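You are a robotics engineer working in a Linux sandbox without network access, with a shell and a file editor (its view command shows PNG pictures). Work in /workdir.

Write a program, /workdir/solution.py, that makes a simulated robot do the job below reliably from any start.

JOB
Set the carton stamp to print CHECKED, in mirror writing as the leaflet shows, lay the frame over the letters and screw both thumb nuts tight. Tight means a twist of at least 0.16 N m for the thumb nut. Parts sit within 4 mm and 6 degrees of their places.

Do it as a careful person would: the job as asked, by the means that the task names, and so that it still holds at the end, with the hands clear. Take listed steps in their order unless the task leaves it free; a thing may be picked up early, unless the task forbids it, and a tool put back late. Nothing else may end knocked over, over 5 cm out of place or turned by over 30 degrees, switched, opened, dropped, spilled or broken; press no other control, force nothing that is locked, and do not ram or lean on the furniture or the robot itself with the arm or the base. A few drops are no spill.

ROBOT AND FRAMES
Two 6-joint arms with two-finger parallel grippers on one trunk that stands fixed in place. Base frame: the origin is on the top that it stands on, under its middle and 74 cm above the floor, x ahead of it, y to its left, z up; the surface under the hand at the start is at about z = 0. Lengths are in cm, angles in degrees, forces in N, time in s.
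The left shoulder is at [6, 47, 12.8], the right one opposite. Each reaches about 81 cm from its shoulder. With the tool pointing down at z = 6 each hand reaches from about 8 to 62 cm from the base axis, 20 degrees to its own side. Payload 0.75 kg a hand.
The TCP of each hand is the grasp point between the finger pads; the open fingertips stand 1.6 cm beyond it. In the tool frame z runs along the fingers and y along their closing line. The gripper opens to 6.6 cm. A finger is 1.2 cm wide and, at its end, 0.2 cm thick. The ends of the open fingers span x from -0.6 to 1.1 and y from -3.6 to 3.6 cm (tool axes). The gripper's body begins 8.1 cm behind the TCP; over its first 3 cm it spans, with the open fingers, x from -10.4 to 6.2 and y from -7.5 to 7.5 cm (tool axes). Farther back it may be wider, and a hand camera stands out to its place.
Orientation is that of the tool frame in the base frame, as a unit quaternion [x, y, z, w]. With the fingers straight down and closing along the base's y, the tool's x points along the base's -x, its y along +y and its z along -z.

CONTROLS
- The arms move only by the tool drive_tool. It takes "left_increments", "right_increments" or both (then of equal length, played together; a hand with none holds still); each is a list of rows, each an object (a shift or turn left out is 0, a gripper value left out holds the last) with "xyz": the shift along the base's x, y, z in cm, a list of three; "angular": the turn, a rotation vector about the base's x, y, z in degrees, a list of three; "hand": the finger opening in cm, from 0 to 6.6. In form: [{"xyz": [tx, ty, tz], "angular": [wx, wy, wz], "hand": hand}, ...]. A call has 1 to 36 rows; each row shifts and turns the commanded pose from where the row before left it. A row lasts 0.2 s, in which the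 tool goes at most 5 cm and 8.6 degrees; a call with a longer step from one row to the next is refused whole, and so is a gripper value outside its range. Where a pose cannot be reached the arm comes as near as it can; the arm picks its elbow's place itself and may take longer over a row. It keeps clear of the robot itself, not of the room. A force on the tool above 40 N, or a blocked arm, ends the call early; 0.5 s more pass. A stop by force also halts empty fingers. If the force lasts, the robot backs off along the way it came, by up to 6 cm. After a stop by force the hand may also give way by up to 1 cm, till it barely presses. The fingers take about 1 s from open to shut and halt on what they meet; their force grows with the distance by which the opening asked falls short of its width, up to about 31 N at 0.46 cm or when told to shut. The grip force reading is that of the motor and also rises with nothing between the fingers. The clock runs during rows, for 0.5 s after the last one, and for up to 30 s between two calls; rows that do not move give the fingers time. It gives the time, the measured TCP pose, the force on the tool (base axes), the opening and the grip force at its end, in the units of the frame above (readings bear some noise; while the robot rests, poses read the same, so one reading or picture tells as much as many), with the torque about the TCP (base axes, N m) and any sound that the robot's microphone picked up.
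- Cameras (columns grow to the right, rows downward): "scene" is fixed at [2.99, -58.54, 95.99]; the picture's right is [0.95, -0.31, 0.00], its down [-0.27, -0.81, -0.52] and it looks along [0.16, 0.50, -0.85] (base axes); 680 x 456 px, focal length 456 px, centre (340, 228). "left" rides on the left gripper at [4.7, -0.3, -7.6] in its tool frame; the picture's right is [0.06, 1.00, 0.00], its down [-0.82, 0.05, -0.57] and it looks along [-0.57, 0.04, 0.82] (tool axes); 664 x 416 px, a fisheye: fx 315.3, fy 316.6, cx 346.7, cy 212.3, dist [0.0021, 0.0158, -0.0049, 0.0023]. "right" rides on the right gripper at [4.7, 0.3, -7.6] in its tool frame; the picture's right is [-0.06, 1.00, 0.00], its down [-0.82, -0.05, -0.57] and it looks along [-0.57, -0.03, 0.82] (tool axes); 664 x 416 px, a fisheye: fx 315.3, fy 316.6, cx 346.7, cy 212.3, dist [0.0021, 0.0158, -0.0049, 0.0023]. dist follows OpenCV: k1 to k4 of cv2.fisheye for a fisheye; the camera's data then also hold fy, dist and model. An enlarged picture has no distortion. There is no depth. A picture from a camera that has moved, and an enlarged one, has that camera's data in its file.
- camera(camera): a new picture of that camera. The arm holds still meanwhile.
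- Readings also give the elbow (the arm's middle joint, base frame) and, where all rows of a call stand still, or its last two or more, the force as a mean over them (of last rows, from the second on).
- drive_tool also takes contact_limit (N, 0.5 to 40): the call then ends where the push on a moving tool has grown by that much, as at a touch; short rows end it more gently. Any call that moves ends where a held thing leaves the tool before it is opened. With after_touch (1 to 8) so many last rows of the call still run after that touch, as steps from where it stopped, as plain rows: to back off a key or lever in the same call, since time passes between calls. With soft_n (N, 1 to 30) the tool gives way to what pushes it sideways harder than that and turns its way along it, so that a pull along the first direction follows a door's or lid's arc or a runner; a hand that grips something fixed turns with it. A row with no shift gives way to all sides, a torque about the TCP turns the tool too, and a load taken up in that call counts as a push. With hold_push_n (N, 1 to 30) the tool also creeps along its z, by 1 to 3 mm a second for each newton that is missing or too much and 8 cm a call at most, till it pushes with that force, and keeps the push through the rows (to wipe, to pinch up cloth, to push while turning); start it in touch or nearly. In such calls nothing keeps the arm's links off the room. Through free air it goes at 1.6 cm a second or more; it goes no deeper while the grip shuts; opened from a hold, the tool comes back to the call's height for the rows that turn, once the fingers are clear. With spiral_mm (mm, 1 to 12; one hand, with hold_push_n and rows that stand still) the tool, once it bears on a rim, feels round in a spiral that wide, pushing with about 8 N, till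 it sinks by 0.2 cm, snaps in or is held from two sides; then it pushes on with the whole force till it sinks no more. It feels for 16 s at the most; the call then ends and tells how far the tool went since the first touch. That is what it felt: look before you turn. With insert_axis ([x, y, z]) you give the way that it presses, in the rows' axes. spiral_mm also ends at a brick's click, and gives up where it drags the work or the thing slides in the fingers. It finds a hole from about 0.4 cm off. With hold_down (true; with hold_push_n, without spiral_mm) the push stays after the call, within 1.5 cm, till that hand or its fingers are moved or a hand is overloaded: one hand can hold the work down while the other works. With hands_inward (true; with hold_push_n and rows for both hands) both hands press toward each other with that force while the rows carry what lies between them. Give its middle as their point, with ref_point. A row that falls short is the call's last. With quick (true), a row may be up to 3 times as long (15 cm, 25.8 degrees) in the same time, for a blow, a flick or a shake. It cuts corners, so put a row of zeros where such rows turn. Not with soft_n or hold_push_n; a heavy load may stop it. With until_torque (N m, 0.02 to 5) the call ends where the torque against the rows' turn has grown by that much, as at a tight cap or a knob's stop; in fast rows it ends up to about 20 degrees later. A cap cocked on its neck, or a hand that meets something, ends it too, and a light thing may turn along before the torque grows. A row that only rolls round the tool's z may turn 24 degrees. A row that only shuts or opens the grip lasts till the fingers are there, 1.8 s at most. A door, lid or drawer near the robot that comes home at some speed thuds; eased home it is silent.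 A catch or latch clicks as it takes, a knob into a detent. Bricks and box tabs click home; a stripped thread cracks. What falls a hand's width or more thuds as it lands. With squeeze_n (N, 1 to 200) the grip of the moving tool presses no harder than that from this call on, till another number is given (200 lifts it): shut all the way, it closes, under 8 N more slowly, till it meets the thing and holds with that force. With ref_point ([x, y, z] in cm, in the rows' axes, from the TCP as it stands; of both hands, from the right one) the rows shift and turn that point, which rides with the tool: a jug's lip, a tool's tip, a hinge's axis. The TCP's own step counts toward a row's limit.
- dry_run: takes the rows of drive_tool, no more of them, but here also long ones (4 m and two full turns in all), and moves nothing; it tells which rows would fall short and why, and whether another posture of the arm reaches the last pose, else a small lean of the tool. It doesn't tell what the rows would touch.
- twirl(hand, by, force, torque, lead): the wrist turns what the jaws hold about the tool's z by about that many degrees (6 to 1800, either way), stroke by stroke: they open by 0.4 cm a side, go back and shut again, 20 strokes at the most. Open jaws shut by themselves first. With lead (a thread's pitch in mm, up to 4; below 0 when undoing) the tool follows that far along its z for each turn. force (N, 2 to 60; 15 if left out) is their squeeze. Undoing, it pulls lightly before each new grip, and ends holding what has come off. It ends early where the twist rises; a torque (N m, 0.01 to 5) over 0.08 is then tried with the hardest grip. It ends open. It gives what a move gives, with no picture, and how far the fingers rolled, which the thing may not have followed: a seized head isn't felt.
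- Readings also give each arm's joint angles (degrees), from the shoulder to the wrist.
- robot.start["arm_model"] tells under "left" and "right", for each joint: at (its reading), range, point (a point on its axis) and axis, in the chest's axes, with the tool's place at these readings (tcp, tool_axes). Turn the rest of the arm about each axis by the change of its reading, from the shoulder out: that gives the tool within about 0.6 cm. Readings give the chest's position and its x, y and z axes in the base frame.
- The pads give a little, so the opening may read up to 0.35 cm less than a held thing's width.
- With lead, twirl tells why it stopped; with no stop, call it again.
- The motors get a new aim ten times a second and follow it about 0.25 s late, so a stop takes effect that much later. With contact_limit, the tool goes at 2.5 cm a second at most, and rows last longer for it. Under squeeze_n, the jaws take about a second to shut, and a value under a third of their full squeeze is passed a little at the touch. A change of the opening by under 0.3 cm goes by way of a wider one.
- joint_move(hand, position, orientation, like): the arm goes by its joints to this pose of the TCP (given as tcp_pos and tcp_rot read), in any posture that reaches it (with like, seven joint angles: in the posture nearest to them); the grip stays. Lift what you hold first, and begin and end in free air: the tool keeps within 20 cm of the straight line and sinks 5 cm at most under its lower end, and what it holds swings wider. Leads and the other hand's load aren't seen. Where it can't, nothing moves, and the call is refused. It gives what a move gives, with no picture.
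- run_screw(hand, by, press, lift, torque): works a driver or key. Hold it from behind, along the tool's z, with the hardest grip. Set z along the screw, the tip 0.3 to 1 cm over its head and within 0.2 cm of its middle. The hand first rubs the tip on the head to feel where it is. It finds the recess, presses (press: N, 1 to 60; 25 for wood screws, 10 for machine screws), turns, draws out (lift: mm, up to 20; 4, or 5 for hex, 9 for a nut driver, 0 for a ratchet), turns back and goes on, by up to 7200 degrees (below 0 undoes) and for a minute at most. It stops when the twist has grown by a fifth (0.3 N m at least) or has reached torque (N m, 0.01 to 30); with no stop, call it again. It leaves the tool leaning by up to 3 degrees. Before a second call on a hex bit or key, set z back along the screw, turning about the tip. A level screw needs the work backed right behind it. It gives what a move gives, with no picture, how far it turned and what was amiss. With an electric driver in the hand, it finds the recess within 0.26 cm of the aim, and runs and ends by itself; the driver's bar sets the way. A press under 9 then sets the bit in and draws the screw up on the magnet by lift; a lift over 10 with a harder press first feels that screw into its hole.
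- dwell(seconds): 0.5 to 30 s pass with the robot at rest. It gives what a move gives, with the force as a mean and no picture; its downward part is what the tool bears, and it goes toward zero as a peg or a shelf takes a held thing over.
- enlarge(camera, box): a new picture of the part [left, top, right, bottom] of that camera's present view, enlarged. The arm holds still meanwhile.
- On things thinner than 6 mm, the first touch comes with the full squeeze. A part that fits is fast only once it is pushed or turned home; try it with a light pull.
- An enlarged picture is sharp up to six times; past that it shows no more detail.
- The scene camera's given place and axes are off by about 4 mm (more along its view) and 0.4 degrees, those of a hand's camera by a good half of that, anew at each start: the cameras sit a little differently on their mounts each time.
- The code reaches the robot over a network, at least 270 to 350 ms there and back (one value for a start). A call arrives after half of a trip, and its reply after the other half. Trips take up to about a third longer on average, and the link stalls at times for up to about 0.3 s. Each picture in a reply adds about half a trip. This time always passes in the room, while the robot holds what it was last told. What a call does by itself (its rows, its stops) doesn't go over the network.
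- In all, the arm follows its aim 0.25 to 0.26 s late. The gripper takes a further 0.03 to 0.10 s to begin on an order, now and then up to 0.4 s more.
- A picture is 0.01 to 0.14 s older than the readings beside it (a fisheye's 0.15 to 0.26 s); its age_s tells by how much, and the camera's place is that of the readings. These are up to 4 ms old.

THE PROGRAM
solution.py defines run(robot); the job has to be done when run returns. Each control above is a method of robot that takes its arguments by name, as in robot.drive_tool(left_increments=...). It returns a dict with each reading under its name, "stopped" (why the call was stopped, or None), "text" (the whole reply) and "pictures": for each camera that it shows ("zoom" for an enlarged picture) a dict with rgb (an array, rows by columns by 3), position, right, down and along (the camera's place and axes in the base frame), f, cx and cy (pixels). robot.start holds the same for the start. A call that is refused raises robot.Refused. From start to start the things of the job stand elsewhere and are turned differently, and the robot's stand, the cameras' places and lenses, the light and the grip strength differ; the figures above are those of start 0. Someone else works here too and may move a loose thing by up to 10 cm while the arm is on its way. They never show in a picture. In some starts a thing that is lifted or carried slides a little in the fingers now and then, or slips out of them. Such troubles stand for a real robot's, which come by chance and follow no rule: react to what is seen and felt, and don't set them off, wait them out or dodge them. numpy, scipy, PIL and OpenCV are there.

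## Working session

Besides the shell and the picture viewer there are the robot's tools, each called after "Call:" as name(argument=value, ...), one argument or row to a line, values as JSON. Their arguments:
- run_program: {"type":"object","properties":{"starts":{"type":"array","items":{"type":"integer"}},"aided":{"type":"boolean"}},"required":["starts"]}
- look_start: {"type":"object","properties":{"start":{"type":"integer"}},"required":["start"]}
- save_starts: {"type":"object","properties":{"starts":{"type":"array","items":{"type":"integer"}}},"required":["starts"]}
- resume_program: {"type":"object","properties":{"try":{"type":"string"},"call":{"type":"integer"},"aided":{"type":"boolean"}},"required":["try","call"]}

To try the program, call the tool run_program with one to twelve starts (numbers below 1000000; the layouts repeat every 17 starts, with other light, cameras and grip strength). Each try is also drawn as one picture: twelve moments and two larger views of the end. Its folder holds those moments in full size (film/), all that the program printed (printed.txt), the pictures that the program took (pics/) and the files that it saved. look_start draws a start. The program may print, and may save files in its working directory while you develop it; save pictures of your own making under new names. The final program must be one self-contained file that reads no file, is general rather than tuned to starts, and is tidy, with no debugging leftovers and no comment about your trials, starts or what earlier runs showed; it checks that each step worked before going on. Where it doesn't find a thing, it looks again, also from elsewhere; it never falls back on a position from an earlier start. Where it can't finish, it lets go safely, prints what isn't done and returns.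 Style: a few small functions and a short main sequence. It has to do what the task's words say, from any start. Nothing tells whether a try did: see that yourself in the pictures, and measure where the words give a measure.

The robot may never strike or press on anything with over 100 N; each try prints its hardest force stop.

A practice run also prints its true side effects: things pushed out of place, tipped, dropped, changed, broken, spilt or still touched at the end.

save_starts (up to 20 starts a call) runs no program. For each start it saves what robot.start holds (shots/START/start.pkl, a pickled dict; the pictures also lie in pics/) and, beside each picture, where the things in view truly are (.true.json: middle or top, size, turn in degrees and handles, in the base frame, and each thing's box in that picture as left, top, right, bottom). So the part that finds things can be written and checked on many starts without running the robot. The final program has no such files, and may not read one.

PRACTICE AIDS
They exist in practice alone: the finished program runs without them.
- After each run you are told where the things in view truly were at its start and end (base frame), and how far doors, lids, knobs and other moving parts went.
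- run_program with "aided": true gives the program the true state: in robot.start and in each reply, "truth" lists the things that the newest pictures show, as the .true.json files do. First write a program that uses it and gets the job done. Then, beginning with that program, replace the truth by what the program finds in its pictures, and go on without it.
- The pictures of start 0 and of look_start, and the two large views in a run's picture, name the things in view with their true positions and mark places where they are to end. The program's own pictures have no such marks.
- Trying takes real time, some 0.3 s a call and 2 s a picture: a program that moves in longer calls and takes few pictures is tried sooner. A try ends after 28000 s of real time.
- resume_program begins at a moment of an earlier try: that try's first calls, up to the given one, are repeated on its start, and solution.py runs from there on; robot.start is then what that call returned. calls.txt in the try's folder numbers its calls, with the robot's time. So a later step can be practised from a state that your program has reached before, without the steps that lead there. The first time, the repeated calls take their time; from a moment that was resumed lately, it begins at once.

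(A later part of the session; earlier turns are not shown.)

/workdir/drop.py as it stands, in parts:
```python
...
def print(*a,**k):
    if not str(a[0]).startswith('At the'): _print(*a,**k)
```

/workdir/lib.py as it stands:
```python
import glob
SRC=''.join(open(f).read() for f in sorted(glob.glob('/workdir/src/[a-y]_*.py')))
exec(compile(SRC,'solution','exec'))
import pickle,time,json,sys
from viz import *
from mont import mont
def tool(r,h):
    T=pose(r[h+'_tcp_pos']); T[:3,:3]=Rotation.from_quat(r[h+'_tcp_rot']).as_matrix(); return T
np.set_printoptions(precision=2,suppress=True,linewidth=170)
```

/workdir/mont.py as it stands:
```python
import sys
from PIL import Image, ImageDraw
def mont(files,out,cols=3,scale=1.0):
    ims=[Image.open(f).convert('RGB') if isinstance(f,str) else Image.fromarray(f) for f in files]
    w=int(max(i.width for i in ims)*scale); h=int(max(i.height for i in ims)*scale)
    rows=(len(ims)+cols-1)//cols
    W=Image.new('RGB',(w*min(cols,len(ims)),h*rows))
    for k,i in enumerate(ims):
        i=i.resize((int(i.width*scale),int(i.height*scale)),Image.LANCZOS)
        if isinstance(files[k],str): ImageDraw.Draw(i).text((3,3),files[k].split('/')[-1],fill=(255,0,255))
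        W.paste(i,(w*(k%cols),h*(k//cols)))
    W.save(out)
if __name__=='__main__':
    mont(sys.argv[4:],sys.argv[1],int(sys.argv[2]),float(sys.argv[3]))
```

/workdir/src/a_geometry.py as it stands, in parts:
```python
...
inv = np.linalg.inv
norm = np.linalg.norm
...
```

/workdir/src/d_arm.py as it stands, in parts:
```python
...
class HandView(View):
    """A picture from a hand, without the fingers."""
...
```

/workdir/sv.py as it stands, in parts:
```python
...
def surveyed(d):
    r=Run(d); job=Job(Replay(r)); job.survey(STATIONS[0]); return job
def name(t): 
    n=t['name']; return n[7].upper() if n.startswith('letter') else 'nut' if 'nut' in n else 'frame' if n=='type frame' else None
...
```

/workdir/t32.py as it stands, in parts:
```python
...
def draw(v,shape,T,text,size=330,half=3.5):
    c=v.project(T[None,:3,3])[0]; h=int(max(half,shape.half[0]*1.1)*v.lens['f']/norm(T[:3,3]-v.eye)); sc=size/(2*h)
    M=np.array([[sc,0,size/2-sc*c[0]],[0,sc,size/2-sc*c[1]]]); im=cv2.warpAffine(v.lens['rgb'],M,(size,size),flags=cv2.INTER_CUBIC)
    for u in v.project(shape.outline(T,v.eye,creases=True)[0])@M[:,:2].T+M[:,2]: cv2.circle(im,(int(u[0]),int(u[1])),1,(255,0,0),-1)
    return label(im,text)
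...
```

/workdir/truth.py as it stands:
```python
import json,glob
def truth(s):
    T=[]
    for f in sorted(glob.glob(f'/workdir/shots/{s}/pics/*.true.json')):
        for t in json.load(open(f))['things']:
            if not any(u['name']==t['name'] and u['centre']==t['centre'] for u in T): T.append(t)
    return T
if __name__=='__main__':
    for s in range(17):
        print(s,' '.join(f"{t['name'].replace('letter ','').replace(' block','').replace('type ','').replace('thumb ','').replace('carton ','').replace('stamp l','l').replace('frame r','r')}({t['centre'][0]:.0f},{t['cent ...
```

```bash
cd /workdir && sed -n 1,400p src_020/e_scene.py | sed -n 1,260p; cat sv.py; cat dev.py
```

```text
# ------------------------------------------------------------------ finding the things

UPRIGHT = (0, 0, 0)
LYING = ((0, 90, 0), (0, -90, 0), (102, 0, 0), (-102, 0, 0), (180, 0, 0))
SIDES = {"left": 1, "right": -1}
# Places (x, y on the arm's own side, heading) from which a hand surveys the table, and others for a second look.
STATIONS = ([(22, 6, 0), (37, 9, 0), (45, 24, 0), (30, 24, 0), (15, 22, 0), (1, 22, 0)],
            [(8, 6, 60), (28, 4, 90), (40, 14, 120), (44, 36, 0), (27, 38, 0), (9, 26, 150)])


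def resting(shape, at, turn, yaw):
    """The shape's pose when it rests on the point at, turned over by turn and then about the vertical."""
    T = pose(turn=(0, 0, yaw)) @ pose(turn=turn)
    return pose(at - UP * (shape.points @ T[2, :3]).min()) @ T


def plan_view(view, colour, middle, steps):
    """A level square of points about middle, and the share of the colour at each."""
    points = np.stack(np.broadcast_arrays(steps, steps[:, None], 0), -1) + middle
    return points, view.read(points, np.full(len(steps), colour))


def blobs(view, colour, level, height, areas):
    """Middles of the patches of this colour, taken to lie at that height, with an area (cm2) in the given range."""
    steps = np.arange(-0.9, 0.9, 0.006) * (view.eye[2] - height)
    points, shares = plan_view(view, colour, np.r_[view.eye[:2], height], steps)
    _, _, stats, middles = cv2.connectedComponentsWithStats(cv2.morphologyEx(np.uint8(shares > level), cv2.MORPH_CLOSE, np.ones((3, 3))))
    return [points[int(row + 0.5), int(column + 0.5)] for size, (column, row) in zip(stats[1:, 4], middles[1:])
            if areas[0] < size * (steps[1] - steps[0]) ** 2 < areas[1]]


@functools.cache
def template(block, yaw):
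    points = np.stack(np.broadcast_arrays(np.arange(-16, 17) / 10, np.arange(-16, 17)[:, None] / 10, 1.3), -1)
    return cv2.GaussianBlur(np.float32(block.colour_at(apply(pose(turn=(0, 0, -yaw)), points)) == BLUE), (0, 0), 0.7)


def read_letter(view, top):
    """The upright block whose letter best matches the picture about the point top; its share is how well it does."""
    points, blue = plan_view(view, BLUE, top, np.arange(-26, 27) / 10)
    tries = []
    for block, yaw in itertools.product(LETTERS, range(0, 360, 6)):
        _, match, _, (column, row) = cv2.minMaxLoc(cv2.matchTemplate(np.nan_to_num(blue), template(block, yaw), cv2.TM_CCOEFF_NORMED))
        tries.append((match, block, pose(points[row + 16, column + 16] - block.half * UP, (0, 0, yaw))))
    match, block, T = max(tries, key=lambda t: t[0])
    found = fit(view, block, T, T, spread(1, 1, 0.5, 3, 3, 8), 0.3)
    return found._replace(share=match * (found.blue > 0.45))


def recognise(view, at, shape, rests, reach, yaws):
    """The best fit of the shape on the line of sight through at. It may rest in any of these ways (height beneath it, turn)."""
    fits = []
    for floor, turn in rests:
        height = resting(shape, floor * UP, turn, 0)[2, 3]
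        middle = view.eye + (at - view.eye) * (height - view.eye[2]) / (at[2] - view.eye[2])
        score, T = search([view], shape, [pose(middle, (0, 0, yaw)) @ pose(turn=turn) for yaw in yaws], reach, reach / 5)[0]
        if score > 0.2:
            fits.append(fit(view, shape, T, T, spread(1, 1, 0.5, *[3 if turn == UPRIGHT or shape is UNREAD else 10] * 2, 10), 0.45 * reach))
            if fits[-1].share > 0.85:
                break
    return max(fits, key=lambda found: found.share, default=None)


def refit(view, shape, T):
    """Fit a shape that was last seen in the pose T."""
    reach, yaws = 2.0 if shape is FRAME else 1.4, (0,) if shape is NUT else range(-12, 13, 3)
    start = search([view], shape, [nudge(T, np.r_[np.zeros(5), yaw]) for yaw in yaws], reach, reach / 10)[0][1]
    return fit(view, shape, start, start, spread(1, 1, 0.7, 4, 4, 1 if shape is NUT else 8), 0.4)


def spot_frame(view, at):
    rests = [(1, UPRIGHT), (STAMP_TOP + 2, UPRIGHT)] + [(0, (0, way * slope, 0)) for slope in (25, 40, 55, 70) for way in (1, -1)]
    return recognise(view, at, FRAME, rests + [(0, (70, 0, 0)), (0, (-70, 0, 0))], 2.5, range(0, 180, 5))


def spot_nut(view, at):
    return recognise(view, at, NUT, [(at[2] - 0.8, UPRIGHT)], 0.8, [0])


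def spot_lying_block(view, at):
    return recognise(view, at, UNREAD, [(at[2] - 1.8, turn) for turn in LYING], 0.9, range(0, 360, 15))


# How things are found: the colour of their patches, its least share, their height and areas, how to fit them there, and the least share of that fit.
Kind = collections.namedtuple("Kind", "colour level height areas identify least")
FRAME_KIND = Kind(BLUE, 0.5, 1.8, (25, 260), spot_frame, 0.65)
SMALL_KINDS = (Kind(BLUE, 0.12, 2.7, (0.3, 5), read_letter, 0.72), Kind(GOLD, 0.4, 0.8, (2, 14), spot_nut, 0.6),
               Kind(WHITE, 0.6, 1.8, (2.5, 25), spot_lying_block, 0.6))


def upright(T):
    return T[2, 2] > 0.9


class Scene:
    """What is known of the table: the stamp, the leaflet, the loose things and the things already in place."""

    def __init__(self, robot):
        self.robot, self.alignment = robot, Alignment()
        self.arms = [Arm(robot, side, self.alignment) for side in ("right", "left")]
        self.views, self.loose, self.placed = [], [], []
        self.leaflet = self.frame_rest = self.busy = None

    @property
    def stamp(self):
        return self.alignment.stamp

    @property
    def landmark(self):
        names = [thing.shape.name for thing in self.placed]
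        return stamp_shape(sum(name in BLOCKS for name in names), FRAME.name in names)

    def use(self, arm):
        """Park the other arm before this one works."""
        if self.busy not in (None, arm):
            self.busy.travel(pose((24, 42 * SIDES[self.busy.side], 26)) @ POINT_DOWN, settle=0)
        self.busy = arm
        return arm

    def tour(self, stations):
        views = []
        for arm in self.arms:
            arm.open(6.6)
            looks = []
            for x, y, yaw in stations:
                self.use(arm).travel(pose((x, y * SIDES[arm.side], 31), (0, 0, -yaw * SIDES[arm.side])) @ POINT_DOWN, settle=0)
                looks.append(arm.look())
            if not self.views:
                arm.calibrate(looks)
            views += [HandView(arm, view.lens, view.reading) for view in looks]
        return views

    def survey(self, stations):
        views = self.tour(stations)
        self.views = (self.views + views)[-24:]
        if self.alignment.first_stamp is None:
            views = self.views
            if not self.find_stamp():
                return False
            self.find_leaflet()
        self.scan(views)
        return True

    def find_stamp(self):
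        tries = [(*search([view], stamp_shape(), [pose(at, (0, 0, yaw)) for yaw in range(-180, 0, 5)], 2, 0.4)[0], view)
                 for view in self.views for at in blobs(view, WOOD, 0.5, STAMP_TOP, (25, 80))]
        for score, T, view in sorted(tries, key=lambda t: -t[0])[:3]:
            self.alignment.first_stamp = T
            if score > 0.3 and self.sight_stamp(view, 1.5):
                for other in sorted(self.views, key=lambda v: norm(v.eye - T[:3, 3])):
                    self.sight_stamp(other.refresh(), 3)
                return True
        self.alignment.first_stamp = None
        return False

    def sight_stamp(self, view, reach):
        """Bring the hand's place and the stamp's into agreement."""
        for thing in self.placed:
            if thing.shape is NUT:
                view.hide(apply(self.stamp, thing.hull(0.1)))
        return self.alignment.measure(view, self.landmark, self.stamp, (0.02, 0.02, 0.02, 0.1, 0.1, 0.1), reach) is not None

    def find_leaflet(self):
        views = [view.refresh() for view in self.views if view.eye[0] > 20]
        poses = [resting(LEAFLET, np.array([x, y, 0]), (63, 0, 0), yaw) for x, y, yaw in grid((48, 64), (-24, -8, 8), range(-118, -60, 7))]
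        _, T = search(views, LEAFLET, poses, 8, 1.15)[0]
        _, self.leaflet = search(views, LEAFLET, [nudge(T, np.r_[np.zeros(5), yaw]) for yaw in range(-6, 7, 2)], 2, 0.5)[0]

    def fixtures(self):
        """Boxes (pose, half sizes, rounding) of what stands fast: the stamp in its stand, the leaflet and the robot's own feet."""
        foot = raised(self.stamp, -STAMP_TOP)
        boxes = [(foot, half, 0) for half in ((12.1, 3.6, 8.3), (11.5, 2.8, STAMP_TOP), (12.5, 4.3, 0.4), (14.8, 1.2, 0.8))]
        boxes += [(self.stamp @ pose(T[:3, 3] / [1, 1, 2]), (0, 0, 0.7), 0.3) for T in NUT_PLACES]
        boxes += [(self.leaflet @ pose((0, 0, -2)), (21.3, 15, 2.3), 0), (pose(), (0, 0, 1.5), 4.6), (pose((0, 0, 4), (0, -25, 0)), (0, 0, 60), 2.6)]
        return boxes + [(pose(arm.shoulder * [1, 1, 0]), (0, 0, 12), 8) for arm in self.arms]

    def obstacles(self, but=None):
        things = [(thing.pose, thing.shape.half + (thing.shape is FRAME) * np.array([0, 1.4, 0]), 0) for thing in self.loose if thing is not but]
        return self.fixtures() + things + [(self.stamp @ thing.pose, thing.shape.half, 0) for thing in self.placed]

    def scan(self, views):
        """Add the loose things that these pictures show and that are not yet known."""
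        views, fixtures = [view.refresh() for view in views], self.fixtures()
        top = [(self.stamp, (12, 3.4, 3), 0)]

        def in_sight(view, at, boxes):
            return clearance(np.linspace(at, view.eye, 60), boxes) > 0 and -10 < at[0] < 66 and abs(at[1]) < 58

        if not any(thing.shape is FRAME for thing in self.loose + self.placed):
            self.collect(views, FRAME_KIND, 0, lambda view, at: in_sight(view, at, fixtures[-5:]))
        for view, thing in itertools.product(views, self.placed):
            if thing.shape is not FRAME:
                view.hide(apply(self.stamp, thing.hull()))
        for kind in SMALL_KINDS:
            self.collect(views, kind, 0, lambda view, at: in_sight(view, at, fixtures + top))
            self.collect(views, kind, STAMP_TOP - 0.2, lambda view, at: clearance(at[None], top) == 0)

    def collect(self, views, kind, floor, plausible):
        """Try to fit things of this kind, resting at the height floor, to the plausible patches."""
        seeds = [(view, at) for view in views for at in blobs(view, kind.colour, kind.level, floor + kind.height, kind.areas) if plausible(view, at)]
        seeds.sort(key=lambda seed: norm(seed[1] - seed[0].eye))
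        while seeds:
            at, reach = seeds[0][1], np.sqrt(kind.areas[1]).clip(2.5, 16)
            group, seeds = ([seed for seed in seeds if (norm(seed[1] - at) < reach) == same] for same in (True, False))
            if clearance(at[None], [(thing.pose, thing.shape.half, 0) for thing in self.loose]) > 0.8 or kind is FRAME_KIND:
                fits = [found for found in itertools.starmap(kind.identify, group[:3]) if found and found.share > kind.least and found.seen > 0.7
                        and (floor or found.shape is FRAME or clearance(found.pose[None, :3, 3], self.fixtures()) > 0.8)]
                self.loose += [Thing(found.shape, found.pose) for found in sorted(fits, key=lambda f: -f.share * f.seen ** 0.5)[:1]]
                if fits and kind is FRAME_KIND:
                    return

    def inspect(self, arm, thing):
        """Measure a loose thing from close by. If it isn't there as expected, take stock of what is."""
        view, guesses = arm.look(thing.hull(1.2)), [thing]
        if thing.shape.name in BLOCKS and not thing.sure:
            read = read_letter(view, thing.at + UP * (1.35 if upright(thing.pose) else 2.7 - thing.at[2]))
            if read.share > 0.8:
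                guesses = [read] if upright(thing.pose) else [read, thing]
        found = max((refit(view, guess.shape, guess.pose) for guess in guesses), key=lambda f: f.share)
        shape = thing.shape = found.shape
        if found.share < 0.5 or shape.name in BLOCKS and upright(found.pose) and (found.blue < 0.7 or shape is UNREAD):
            self.loose = [other for other in self.loose if other is not thing and (other.sure or norm(other.at - thing.at) > 4)]
            self.scan([arm.look()])
            raise Trouble(f"the {shape.name} is not where it was seen")
        tilt = tipping(found.pose[:3, 2], UP)
        level = nudge(found.pose, np.r_[0, 0, 0, tilt])
        levelled = self.alignment.measure(view, shape, level, (3, 3, 3, 0.3, 0.3, 30)) if norm(tilt) < 4 else None
        thing.pose, thing.sure = found.pose if levelled is None else levelled, True

    def look_around(self, at):
        """Look at this part of the table from two sides."""
        arm = self.use(min(self.arms, key=lambda arm: norm(at - arm.shoulder) - 15 * (arm is self.busy)))
        arm.open(6.6)
        out, views = (at - arm.shoulder) * [1, 1, 0], []
        for turn in (-45, 45):
            tool = pose(arm.shoulder * [1, 1, 0] + unit(out) * np.clip(norm(out) - 3, 22, 48) + 25 * UP, (0, 0, heading(out) + turn)) @ POINT_DOWN
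            if clearance(apply(tool, BODY), self.fixtures()) > 2:
                arm.travel(tool, settle=0)
                views.append(arm.look())
        self.scan(views)


def bare(views, at, unseen):
    """Whether each point of the table about at shows as wood in one of the views; hidden points count as unseen."""
    points = np.array([(*point, 0) for radius in (1, 2, 3) for point in ring(radius)]) + at
    wood = [np.nan_to_num(view.read(points[None], np.array([WOOD]))[0], nan=unseen) for view in views]
    return np.max(wood, axis=0).min() > 0.5


def clearance(points, boxes):
    """How far the points stay from the boxes."""
    least = np.inf
    for T, half, rounding in boxes:
        out = np.maximum(abs((points - T[:3, 3]) @ T[:3, :3]) - half, 0)
        least = min(least, np.sqrt((out * out).sum(1).min()) - rounding)
    return least


from rl import *
from truth import truth
class Replay:
    Refused=KeyError
    def __init__(s,r): s.r=r; s.start=r.start; s.cams=[n+1 for n,e in enumerate(r.log[:27]) if e[0]=='camera']; s.k=0
    def drive_tool(s,**k): return s.r.last(s.cams[min(s.k,len(s.cams)-1)])
    def camera(s,camera): s.k+=1; return {'pictures':{camera:s.r.picture(s.cams[s.k-1])}}
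def surveyed(d):
    r=Run(d); job=Job(Replay(r)); job.survey(STATIONS[0]); return job
def name(t): 
    n=t['name']; return n[7].upper() if n.startswith('letter') else 'nut' if 'nut' in n else 'frame' if n=='type frame' else None
import lib
LOG=[]
_rec=lib.recognise
def rec(view,at,shape,floor,pl):
    t=time.process_time(); r=_rec(view,at,shape,floor,pl); LOG.append('%s%s:%.2f(%.0fs)'%(shape.name,at.round(),r.share,time.process_time()-t)); return r
lib.recognise=rec
if __name__=='__main__':
  for d in sys.argv[1:]:
    s=int(d.split('start')[1])%17; t0=time.process_time(); LOG.clear(); job=surveyed(d); t1=time.process_time(); T=[t for t in truth(s) if name(t)]; out=[]
    for th in job.loose:
        t=min(T,key=lambda t:norm(th.at[:2]-t['centre'][:2]),default=None); tilt=np.degrees(np.arccos(th.pose[2,2]))
        if t is None or norm(th.at[:2]-t['centre'][:2])>2: out.append('EXTRA %s%s'%(th.shape.name,th.at.round())); continue
        T.remove(t)
        if name(t)!=th.shape.name or abs(tilt-t['tilt'])>10: out.append('%s as %s tilt %.0f/%d'%(name(t),th.shape.name,tilt,t['tilt']))
    out+=['MISS %s%s'%(name(t),t['centre']) for t in T]
    print(d[5:],s,'%.0fs'%(t1-t0),'; '.join(out),'|',*LOG,flush=True)


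# ==================================================================== development logging
import pickle, time, traceback, os
exec(VIZ)
class Tap:
    def __init__(s, robot):
        s._r=robot; s.start=robot.start; s.Refused=robot.Refused; s.log=[]; s.t=0; s.npic=0
    def __getattr__(s, name):
        def call(**kw):
            r=getattr(s._r,name)(**kw); s.t=r.get('time_s',s.t)
            q=dict(r)
            if r.get('pictures'):
                q['pictures']={k:dict(p,rgb=cv2.imencode('.png',p['rgb'],[cv2.IMWRITE_PNG_COMPRESSION,1])[1]) for k,p in r['pictures'].items()}; s.npic+=1
            s.log.append((name,kw,q)); s.last=r
            if r.get('stopped'): say('STOPPED',name,r['stopped'])
            odd=[l for l in r.get('text','').split('\n') if 'sound' in l or 'heard' in l or 'crack' in l]
            if odd: say('SOUND',odd)
            if len(s.log)%40==0: open('trace.txt','w').write('\n'.join(LINES)+'\n')
            return r
        return call
TAP=None; LINES=[]
def say(*a):
    LINES.append('%4d %6.1f '%(len(TAP.log),TAP.t)+' '.join(('%.2f'%x if isinstance(x,(float,np.floating)) else str(x)) for x in a))
np.set_printoptions(precision=2,suppress=True,linewidth=200)
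def brief(T): return '(%.2f %.2f %.2f y%.1f t%.1f)'%(*T[:3,3],heading(T[:3,0]),np.degrees(np.arccos(np.clip(T[2,2],-1,1))))
def show(x):
    if isinstance(x,Thing): return x.shape.name+brief(x.pose)
    if isinstance(x,Arm): return x.side
    if isinstance(x,Pick): return 'Pick(%.2f %s hand%s %s)'%(x.total,x.arm.side,brief(x.grip.hand),x.direct)
    if isinstance(x,Shape): return x.name
    if isinstance(x,Fit): return '%s%s sh%.2f bl%.2f seen%.2f'%(x.shape.name,brief(x.pose),x.share,x.blue,x.seen)
    if isinstance(x,np.ndarray): return brief(x) if x.shape==(4,4) else str(x) if x.size<9 else '[..]'
    if isinstance(x,(list,tuple)): return '['+' '.join(show(y) for y in x[:7])+']'
    if isinstance(x,(View,Scene,Alignment)) or type(x).__name__ in ('Job','dict_values'): return ''
    return '%.2f'%x if isinstance(x,(float,np.floating)) else str(x)
def trace(owner,name,enter=False,extra=None):
    f=owner[name] if isinstance(owner,dict) else getattr(owner,name)
    def g(*a,**k):
        args=' '.join(show(x) for x in a); n=len(TAP.log)
        if enter: say('>',name,args)
        try: r=f(*a,**k)
        except Trouble as e:
            say('!',name,e); raise
        say('<' if enter else ' ',name,'' if enter else args,'=',show(r),extra(a,r,len(TAP.log)-n) if extra else ''); return r
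    if isinstance(owner,dict): owner[name]=g
    else: setattr(owner,name,g)
FITS=[]
_fit=fit
def fit(view,shape,start,expected,doubt,reach):
    r=_fit(view,shape,start,expected,doubt,reach)
    if not hasattr(view,'n'): view.n=len(TAP.log)
    FITS.append((view.n,shape.name,view.camera,r.pose,r.share,r.blue,r.seen,start,expected,doubt,reach,getattr(getattr(view,'arm',None),'tone',None),np.packbits(np.isnan(view.maps[0])) if not FITS or FITS[-1][0]!=view.n or FITS[-1][1]!=shape.name else None,(len(shape.prisms)-1,shape.prisms[0][0]==BLUE) if shape.name=='stamp' else None))
    view.lastfit=r
    return r
_hv=HandView.__init__
def _hv2(s,*a): s.n=len(TAP.log); _hv(s,*a)
HandView.__init__=_hv2
trace(Arm,'move',extra=lambda a,r,n:'n%d miss %s F %s'%(n,gap(a[0].tool,a[1]),TAP.last.get(a[0].side+'_contact_force')))
trace(Alignment,'measure',extra=lambda a,r,n:'#%d sh%.2f e %s'%(a[1].n,a[1].lastfit.share,a[0].error(a[1].arm,a[1].reading)))
trace(globals(),'recognise',extra=lambda a,r,n:'#%d'%a[0].n)
trace(globals(),'read_letter',extra=lambda a,r,n:'#%d'%a[0].n)
trace(Arm,'press',extra=lambda a,r,n:'tool %s F %s | %s'%(brief(a[0].tool),TAP.last.get(a[0].side+'_contact_force'),' '.join(l for l in TAP.last['text'].split('\n') if not l.startswith(('left','right','time_s','chest')))))
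trace(Arm,'roll',extra=lambda a,r,n:'tool %s j6 %.0f w %.2f twist %.2f F %s'%(brief(a[0].tool),TAP.last[a[0].side+'_joint angles'][6],a[0].opening,a[0].twist,TAP.last[a[0].side+'_contact_force']))
#extra=lambda a,r,n:'tool %s w %.2f %s'%(brief(a[0].tool),a[0].opening,' '.join(l for l in TAP.last['text'].split('\n') if not l.startswith(('left','right','time_s','chest','stopped')))))
trace(Job,'check',extra=lambda a,r,n:'#%d sh%.2f miss %s'%(len(TAP.log),FITS[-1][4],gap(a[3],a[2].pose)))
trace(Arm,'close',extra=lambda a,r,n:'w %.2f'%a[0].opening)
trace(Scene,'inspect',extra=lambda a,r,n:'#%d'%len(TAP.log)); trace(Scene,'survey',extra=lambda a,r,n:' '.join(show(t) for t in a[0].loose)+' stamp'+brief(a[0].stamp)+' leaflet'+brief(a[0].leaflet))
trace(Job,'measure_held',extra=lambda a,r,n:'#%d sh%.2f grip %s'%(a[2].n,a[2].lastfit.share,gap(POINT_DOWN if a[1].grip[0,0]<0 else pose(turn=(180,0,0)),a[1].grip)))
trace(Job,'observe',extra=lambda a,r,n:str(gap(np.eye(4),r)))
if 'Job' in globals():
    for n in TRACED:
        if hasattr(Job,n): trace(Job,n,True)
        elif n in globals(): trace(globals(),n,True)
_run=globals().get('experiment') or run
def run(robot):
    global TAP
    TAP=Tap(robot); t=time.time(); c=time.process_time()
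    try: _run(TAP)
    except Exception: say(traceback.format_exc()); print(traceback.format_exc()[-1500:])
    finally:
        open('trace.txt','w').write('\n'.join(LINES)+'\n')
        pickle.dump((robot.start,TAP.log,FITS),open('log.pkl','wb'))
        print('calls %d pics %d sim %.0f real %.0f cpu %.0f troubles %d'%(len(TAP.log),TAP.npic,TAP.t,time.time()-t,time.process_time()-c,sum('! set_letter' in l or '! lay_frame' in l or '! screw_nut' in l for l in LINES)))
trace(Arm,'sink',extra=lambda a,r,n:'n%d miss %s F %s'%(n,gap(a[0].tool,a[1]),TAP.last.get(a[0].side+'_contact_force')))
trace(Arm,'reaches',extra=lambda a,r,n:'' if r else TAP.last['text'][:150])
```

```bash
cd /workdir && cat build.py ed.py rl.py t32.py drop.py; cat sv.sh; ls runs | tr '\n' ' '
```

```text
import sys,glob
src=''.join(open(f).read() for f in sorted(glob.glob('/workdir/src/[a-y]_*.py'))).rstrip()+'\n'
if sys.argv[1:]!=['final']:
    ex=open(sys.argv[1]).read() if sys.argv[1:] else ''
    src+='\n\n'+ex+'\nVIZ=""\nTRACED='+open('/workdir/traced.txt').read()+open('/workdir/dev.py').read()
open('/workdir/solution.py','w').write(src); compile(src,'s','exec'); print(len(src.splitlines()),'lines')
def sub(path,*pairs):
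    p='/workdir/src/'+path; s=open(p).read()
    for a,b in zip(pairs[::2],pairs[1::2]):
        assert s.count(a)==1,(path,s.count(a),a[:70]); s=s.replace(a,b)
    open(p,'w').write(s)
from lib import *
class Run:
    def __init__(s,d):
        s.d=d; s.start,s.log,s.fits=pickle.load(open(d+'/log.pkl','rb'))
    def picture(s,n):
        p=dict(list(s.log[n-1][2]['pictures'].values())[0]); p['rgb']=cv2.imdecode(p['rgb'],1); return p
    def view(s,n,name=None):
        f=[f for f in s.fits if f[0]==n and f[12] is not None and name in (None,f[1])][0]
        v=View(s.picture(n),f[2],f[11]); v.maps[:,np.unpackbits(f[12])[:v.maps[0].size].reshape(v.maps[0].shape)>0]=np.nan
        return v,f
    def last(s,n):
        return next(q for _,_,q in s.log[n-1::-1] if 'right_grip_width' in q)
from rl import *
CASES=[('015_start50',48,'D',(21.2,-13.1,9.9),82),('015_start42',287,'C',(25.5,-14.9,9.7),92),('015_start42',289,'C',(25.5,-14.9,9.7),92),
('015_start42',507,'H',(23.4,-13.4,11.2),27),('015_start42',509,'H',(23.4,-13.4,11.2),27),('015_start48',81,'D',(8.5,0.1,1.0),90),
('015_start42',289,'E',(18,-10,0.8),90),('015_start39',73,'frame',(17.4,-9.9,2.0),45),('015_start39',75,'frame',(17.4,-9.9,2.0),45),
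('019_start36',857,'nut',(30.1,0.2,10.8),45),('019_start36',862,'nut',(30.1,0.2,10.8),45),('019_start36',864,'nut',(30.1,0.2,10.8),45)]
SH={**BLOCKS,'nut':NUT,'frame':FRAME}
RUNS={}
def getview(d,n):
    r=RUNS.setdefault(d,None) or Run('runs/'+d); RUNS[d]=r
    p=r.picture(n); side=r.log[n-1][1]['camera']
    f=min((f for f in r.fits if f[0]>0 and r.log[f[0]-1][1].get('camera')==side and f[11] is not None),key=lambda f:abs(f[0]-n))
    cam=f[2] if f[0]==n else camera_pose(p)@inv(camera_pose(r.picture(f[0])))@f[2]
    v=View(p,cam,f[11])
    q=r.last(n); T=tool(q,side); T=cam@inv(camera_pose(p))@T
    for fg in fingers(q[side+'_grip_width']): v.hide(apply(T,fg))
    return v
def draw(v,shape,T,text,size=330,half=3.5):
    c=v.project(T[None,:3,3])[0]; h=int(max(half,shape.half[0]*1.1)*v.lens['f']/norm(T[:3,3]-v.eye)); sc=size/(2*h)
    M=np.array([[sc,0,size/2-sc*c[0]],[0,sc,size/2-sc*c[1]]]); im=cv2.warpAffine(v.lens['rgb'],M,(size,size),flags=cv2.INTER_CUBIC)
    for u in v.project(shape.outline(T,v.eye,creases=True)[0])@M[:,:2].T+M[:,2]: cv2.circle(im,(int(u[0]),int(u[1])),1,(255,0,0),-1)
    return label(im,text)
def search2(view,shape,poses,reach,step,creases):
    shifts=grid(*[np.arange(-reach,reach+step/2,step)]*2,[0]); found=[]
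    for T in poses:
        points,normals,colours=view.outline(shape,T,most=150,creases=creases)
        inner,outer=(view.read((points+side*0.7*step*normals)[:,None]+shifts,colours) for side in (-1,1))
        d=inner-outer; d=np.where((colours>=CREASE)[:,None],np.minimum(abs(d)*creases,1),d)
        seen=np.isfinite(d).sum(0)
        score=np.nansum(d,0)/(0.6*seen+0.4*len(points)+1e-6)
        found.append((score.max(),pose(shifts[score.argmax()])@T))
    return sorted(found,key=lambda f:-f[0])
def attitudes(shape):
    if shape is FRAME: return [pose(turn=(0,0,y))@pose(turn=(0,b,0))@pose(turn=(a,0,0)) for y,b,a in grid(range(0,180,5),range(-60,61,15),range(-60,61,30))]
    if shape is NUT: return [pose()]+[pose(turn=(0,0,y))@pose(turn=(t,0,0)) for t,y in grid((22,45,67,90),range(0,360,20))]
    return [pose(turn=(0,0,y))@pose(turn=(t,0,0))@pose(turn=(0,0,s)) for t in range(0,181,30) for s in range(0,360 if t%180 else 1,30 if 50<t<130 else 45) for y in range(0,360,15)]
if __name__=='__main__':
  ims=[]
  for d,n,name,at,tilt in CASES:
    v=getview(d,n); shape=SH[name]; at=np.array(at)+[0.3,0.3,0]; reach=2.5 if shape is FRAME else 1.2
    for cr in (0,2):
        t0=time.process_time(); poses=[pose(at)@A for A in attitudes(shape)]
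        res=search2(v,shape,poses,reach,reach/6,cr); t1=time.process_time()
        fits=[fit(v,shape,T,T,spread(1,1,0.7,15,15,15),0.4*reach) for _,T in res[:12]]
        k=int(np.argmax([f.share for f in fits])); f=fits[k]
        print(d,n,name,cr,len(poses),'%.1fs %.1fs'%(t1-t0,time.process_time()-t1),'score %.2f rank %d'%(res[0][0],k),f.pose[:3,3]-at,'tilt %.0f/%d'%(np.degrees(np.arccos(f.pose[2,2])),tilt),'sh %.2f bl %.2f'%(f.share,f.blue),np.sort([f.share for f in fits])[::-1][:6],flush=True)
        ims.append(draw(v,shape,f.pose,'%s %d %s c%d %.2f'%(d[-2:],n,name,cr,f.share)))
  mont(ims,'v/a.png',6)
def experiment(robot):
    seed=int(abs(robot.start['right_contact_force'][0])*1000+robot.start['pictures']['right']['rgb'].sum()%9973)
    rng=np.random.default_rng(seed); job=Job(robot); state=dict(at=None,left=0,name=None)
    letters=int(os.getcwd().split('start')[-1].split('/')[0])%2==0 if 'start' in os.getcwd() else seed%2==0
    say('letters',letters,os.getcwd())
    pick=Handler.pick; drive=Arm.drive; look=Scene.look_around
    def pick2(s,thing,plan):
        pick(s,thing,plan)
        state['at']=rng.uniform(0.5,11) if state['left']>0 and rng.random()<(0.55 if letters else 0.9) else None
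    def drive2(arm,motions,**o):
        if arm.held and state['at'] is not None and not isinstance(motions[0],dict):
            if state['at']<0.2*len(motions)+0.6:
                k=min(int(state['at']/0.2),len(motions)-1); state['at']=None; state['left']-=1; state['name']=arm.held.shape.name
                rows=[m if isinstance(m,dict) else {"xyz":m[:3].tolist(),"angular":m[3:].tolist()} for m in motions[:k+3]]
                rows[k]=dict(rows[k],hand=min(arm.opening+0.8,6.6)); held=arm.held; arm.held=None
                drive(arm,rows); drive(arm,[{},{}]); arm.close(); say('INJECT',held.shape.name,brief(arm.tool))
                if arm.opening>1: arm.held=held; return
                raise Trouble('injected slip')
            state['at']-=0.2*len(motions)+0.9
        return drive(arm,motions,**o)
    def look2(s,at):
        n=len(TAP.log); before=list(s.loose); look(s,at); T={}
        for e in TAP.log[n:]:
            tr=e[2].get('truth') or []
            for t in (tr['things'] if isinstance(tr,dict) else tr):
                nm=t['name']; nm=nm[7].upper() if nm.startswith('letter') else 'nut' if 'nut' in nm else 'frame' if nm=='type frame' else None
                if nm==state['name']: T[nm+str(t.get('centre'))]='%s%s y%s t%s'%(nm,t.get('centre'),t.get('yaw'),t.get('tilt'))
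        say('DROPPED',*T.values(),'| FOUND',*[show(t) for t in s.loose if t not in before])
    Handler.pick=pick2; Job.pick=pick2; Arm.drive=drive2; Scene.look_around=look2; Job.look_around=look2
    steps=[(job.set_letter,b,p) for b,p in zip(TYPE,LETTER_PLACES)]*letters+[(job.lay_frame,FRAME,FRAME_PLACE)]+[(job.screw_nut,NUT,p) for p in NUT_PLACES]
    def nut(shape,place):
        arm=job.bring(shape,place,1.1,seated=0.83)[0]; job.check(arm,job.let_go(arm,3.8,3),place,(0.3,0.3,0.9,8,8,180))
    job.survey(STATIONS[0])
    for step,shape,place in steps:
        state['left']=2 if letters else 3
        if shape is NUT: step=nut
        ok=job.persist(step,shape,place); print(shape.name,ok,end='; ')
        if not ok and shape is not NUT: break
    job.retire()
_print=print
def print(*a,**k):
    if not str(a[0]).startswith('At the'): _print(*a,**k)
(python3 sv.py runs/008* > o1.txt 2>e1.txt & python3 sv.py runs/012* > o2.txt 2>e2.txt; wait); cut -d'|' -f1 o1.txt o2.txt; grep -h NONE o1.txt o2.txt; grep -v STAT e1.txt e2.txt | tail
python3 - <<'F'
import numpy as np,collections
D=collections.defaultdict(list)
for l in open('e1.txt').readlines()+open('e2.txt').readlines():
    w=l.split()
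    if w[0]=='STAT' and float(w[4])>.7: D['L' if w[1] in 'DEKCHA' else w[1],w[2]].append(float(w[3]))
for k in sorted(D): print(k,len(D[k]),np.percentile(D[k],[0,5,25,50,90,100]).round(2))
F
002_start10 003_start10 004_start10 005_start10 005_start13 006_start2 007_start10 007_start12 007_start6 008_start0 008_start11 008_start12 008_start13 008_start16 008_start3 008_start4 008_start5 008_start8 009_start10 010_start10 010_start6 011_start10 011_start2 011_start6 012_start10 012_start14 012_start16 012_start2 012_start6 012_start9 013_start6 014_start17 014_start19 014_start21 014_start23 014_start26 014_start29 014_start31 014_start33 015_start18 015_start37 015_start39 015_start41 015_start42 015_start47 015_start48 015_start50 016_start20 016_start22 016_start24 016_start25 016_start27 016_start28 016_start30 016_start32 017_start27 017_start28 018_start20 018_start24 018_start27 018_start28 018_start30 018_start32 019_start30 019_start34 019_start35 019_start36 019_start38 019_start40 019_start43 019_start44 020_start36 020_start43 
```

```bash
cd /workdir && cat > t33.py <<'F'
from sv import *
from t32 import draw
import lib
ims=[]
_rl=lib.read_letter
def rl(view,at):
    r=_rl(view,at); view.rl=getattr(view,'rl',[])+[r]; ALL.append((view,at,r)); return r
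lib.read_letter=rl
for d in sys.argv[1:]:
    ALL=[]; s=int(d.split('start')[1])%17; job=surveyed(d); T=[t for t in truth(s) if name(t)]
    for th in job.loose:
        t=min(T,key=lambda t:norm(th.at[:2]-t['centre'][:2]))
        if norm(th.at[:2]-t['centre'][:2])>2:
            for view,at,r in ALL:
                if r.pose is th.pose:
                    print(d,th.shape.name,th.at,at,r.share,r.blue,r.seen,'stamp-frame',(inv(job.stamp)@th.pose)[:3,3],view.eye)
                    v=HandView(view.arm,view.lens,view.reading); ims.append(draw(v,th.shape,th.pose,d[-8:]+th.shape.name,half=8))
mont(ims,'v/a.png',4)
F
python3 t33.py runs/019_start38 runs/018_start27 runs/018_start28 runs/014_start21 runs/014_start23
```

```text
runs/019_start38 C [ 19.64 -12.63   1.31] [ 19.53 -12.46   2.7 ] 0.7802092432975769 0.75 1.0 stamp-frame [13.46 -0.48 -7.79] [  9.91 -20.99  39.15]
runs/018_start27 C [29.88  3.92  1.23] [29.97  3.93  2.7 ] 0.7405550479888916 0.7 1.0 stamp-frame [-14.1   -0.35  -7.87] [26.03 23.44 39.24]
runs/018_start28 C [ 30.04 -13.3    1.33] [ 30.19 -13.15   2.7 ] 0.7464770078659058 0.6551724137931034 1.0 stamp-frame [13.4  -0.14 -7.77] [ 25.73 -22.7   38.08]
runs/014_start21 C [ 20.12 -12.5    1.31] [ 19.97 -12.36   2.7 ] 0.7503382563591003 0.6120689655172413 1.0 stamp-frame [13.35 -0.39 -7.79] [ 10.85 -20.62  38.9 ]
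runs/014_start23 D [30.05 -0.86  1.38] [30.06 -0.89  2.7 ] 0.7636740207672119 0.8382352941176471 1.0 stamp-frame [-14.32  -0.11  -7.72] [25.54 22.8  38.61]
```

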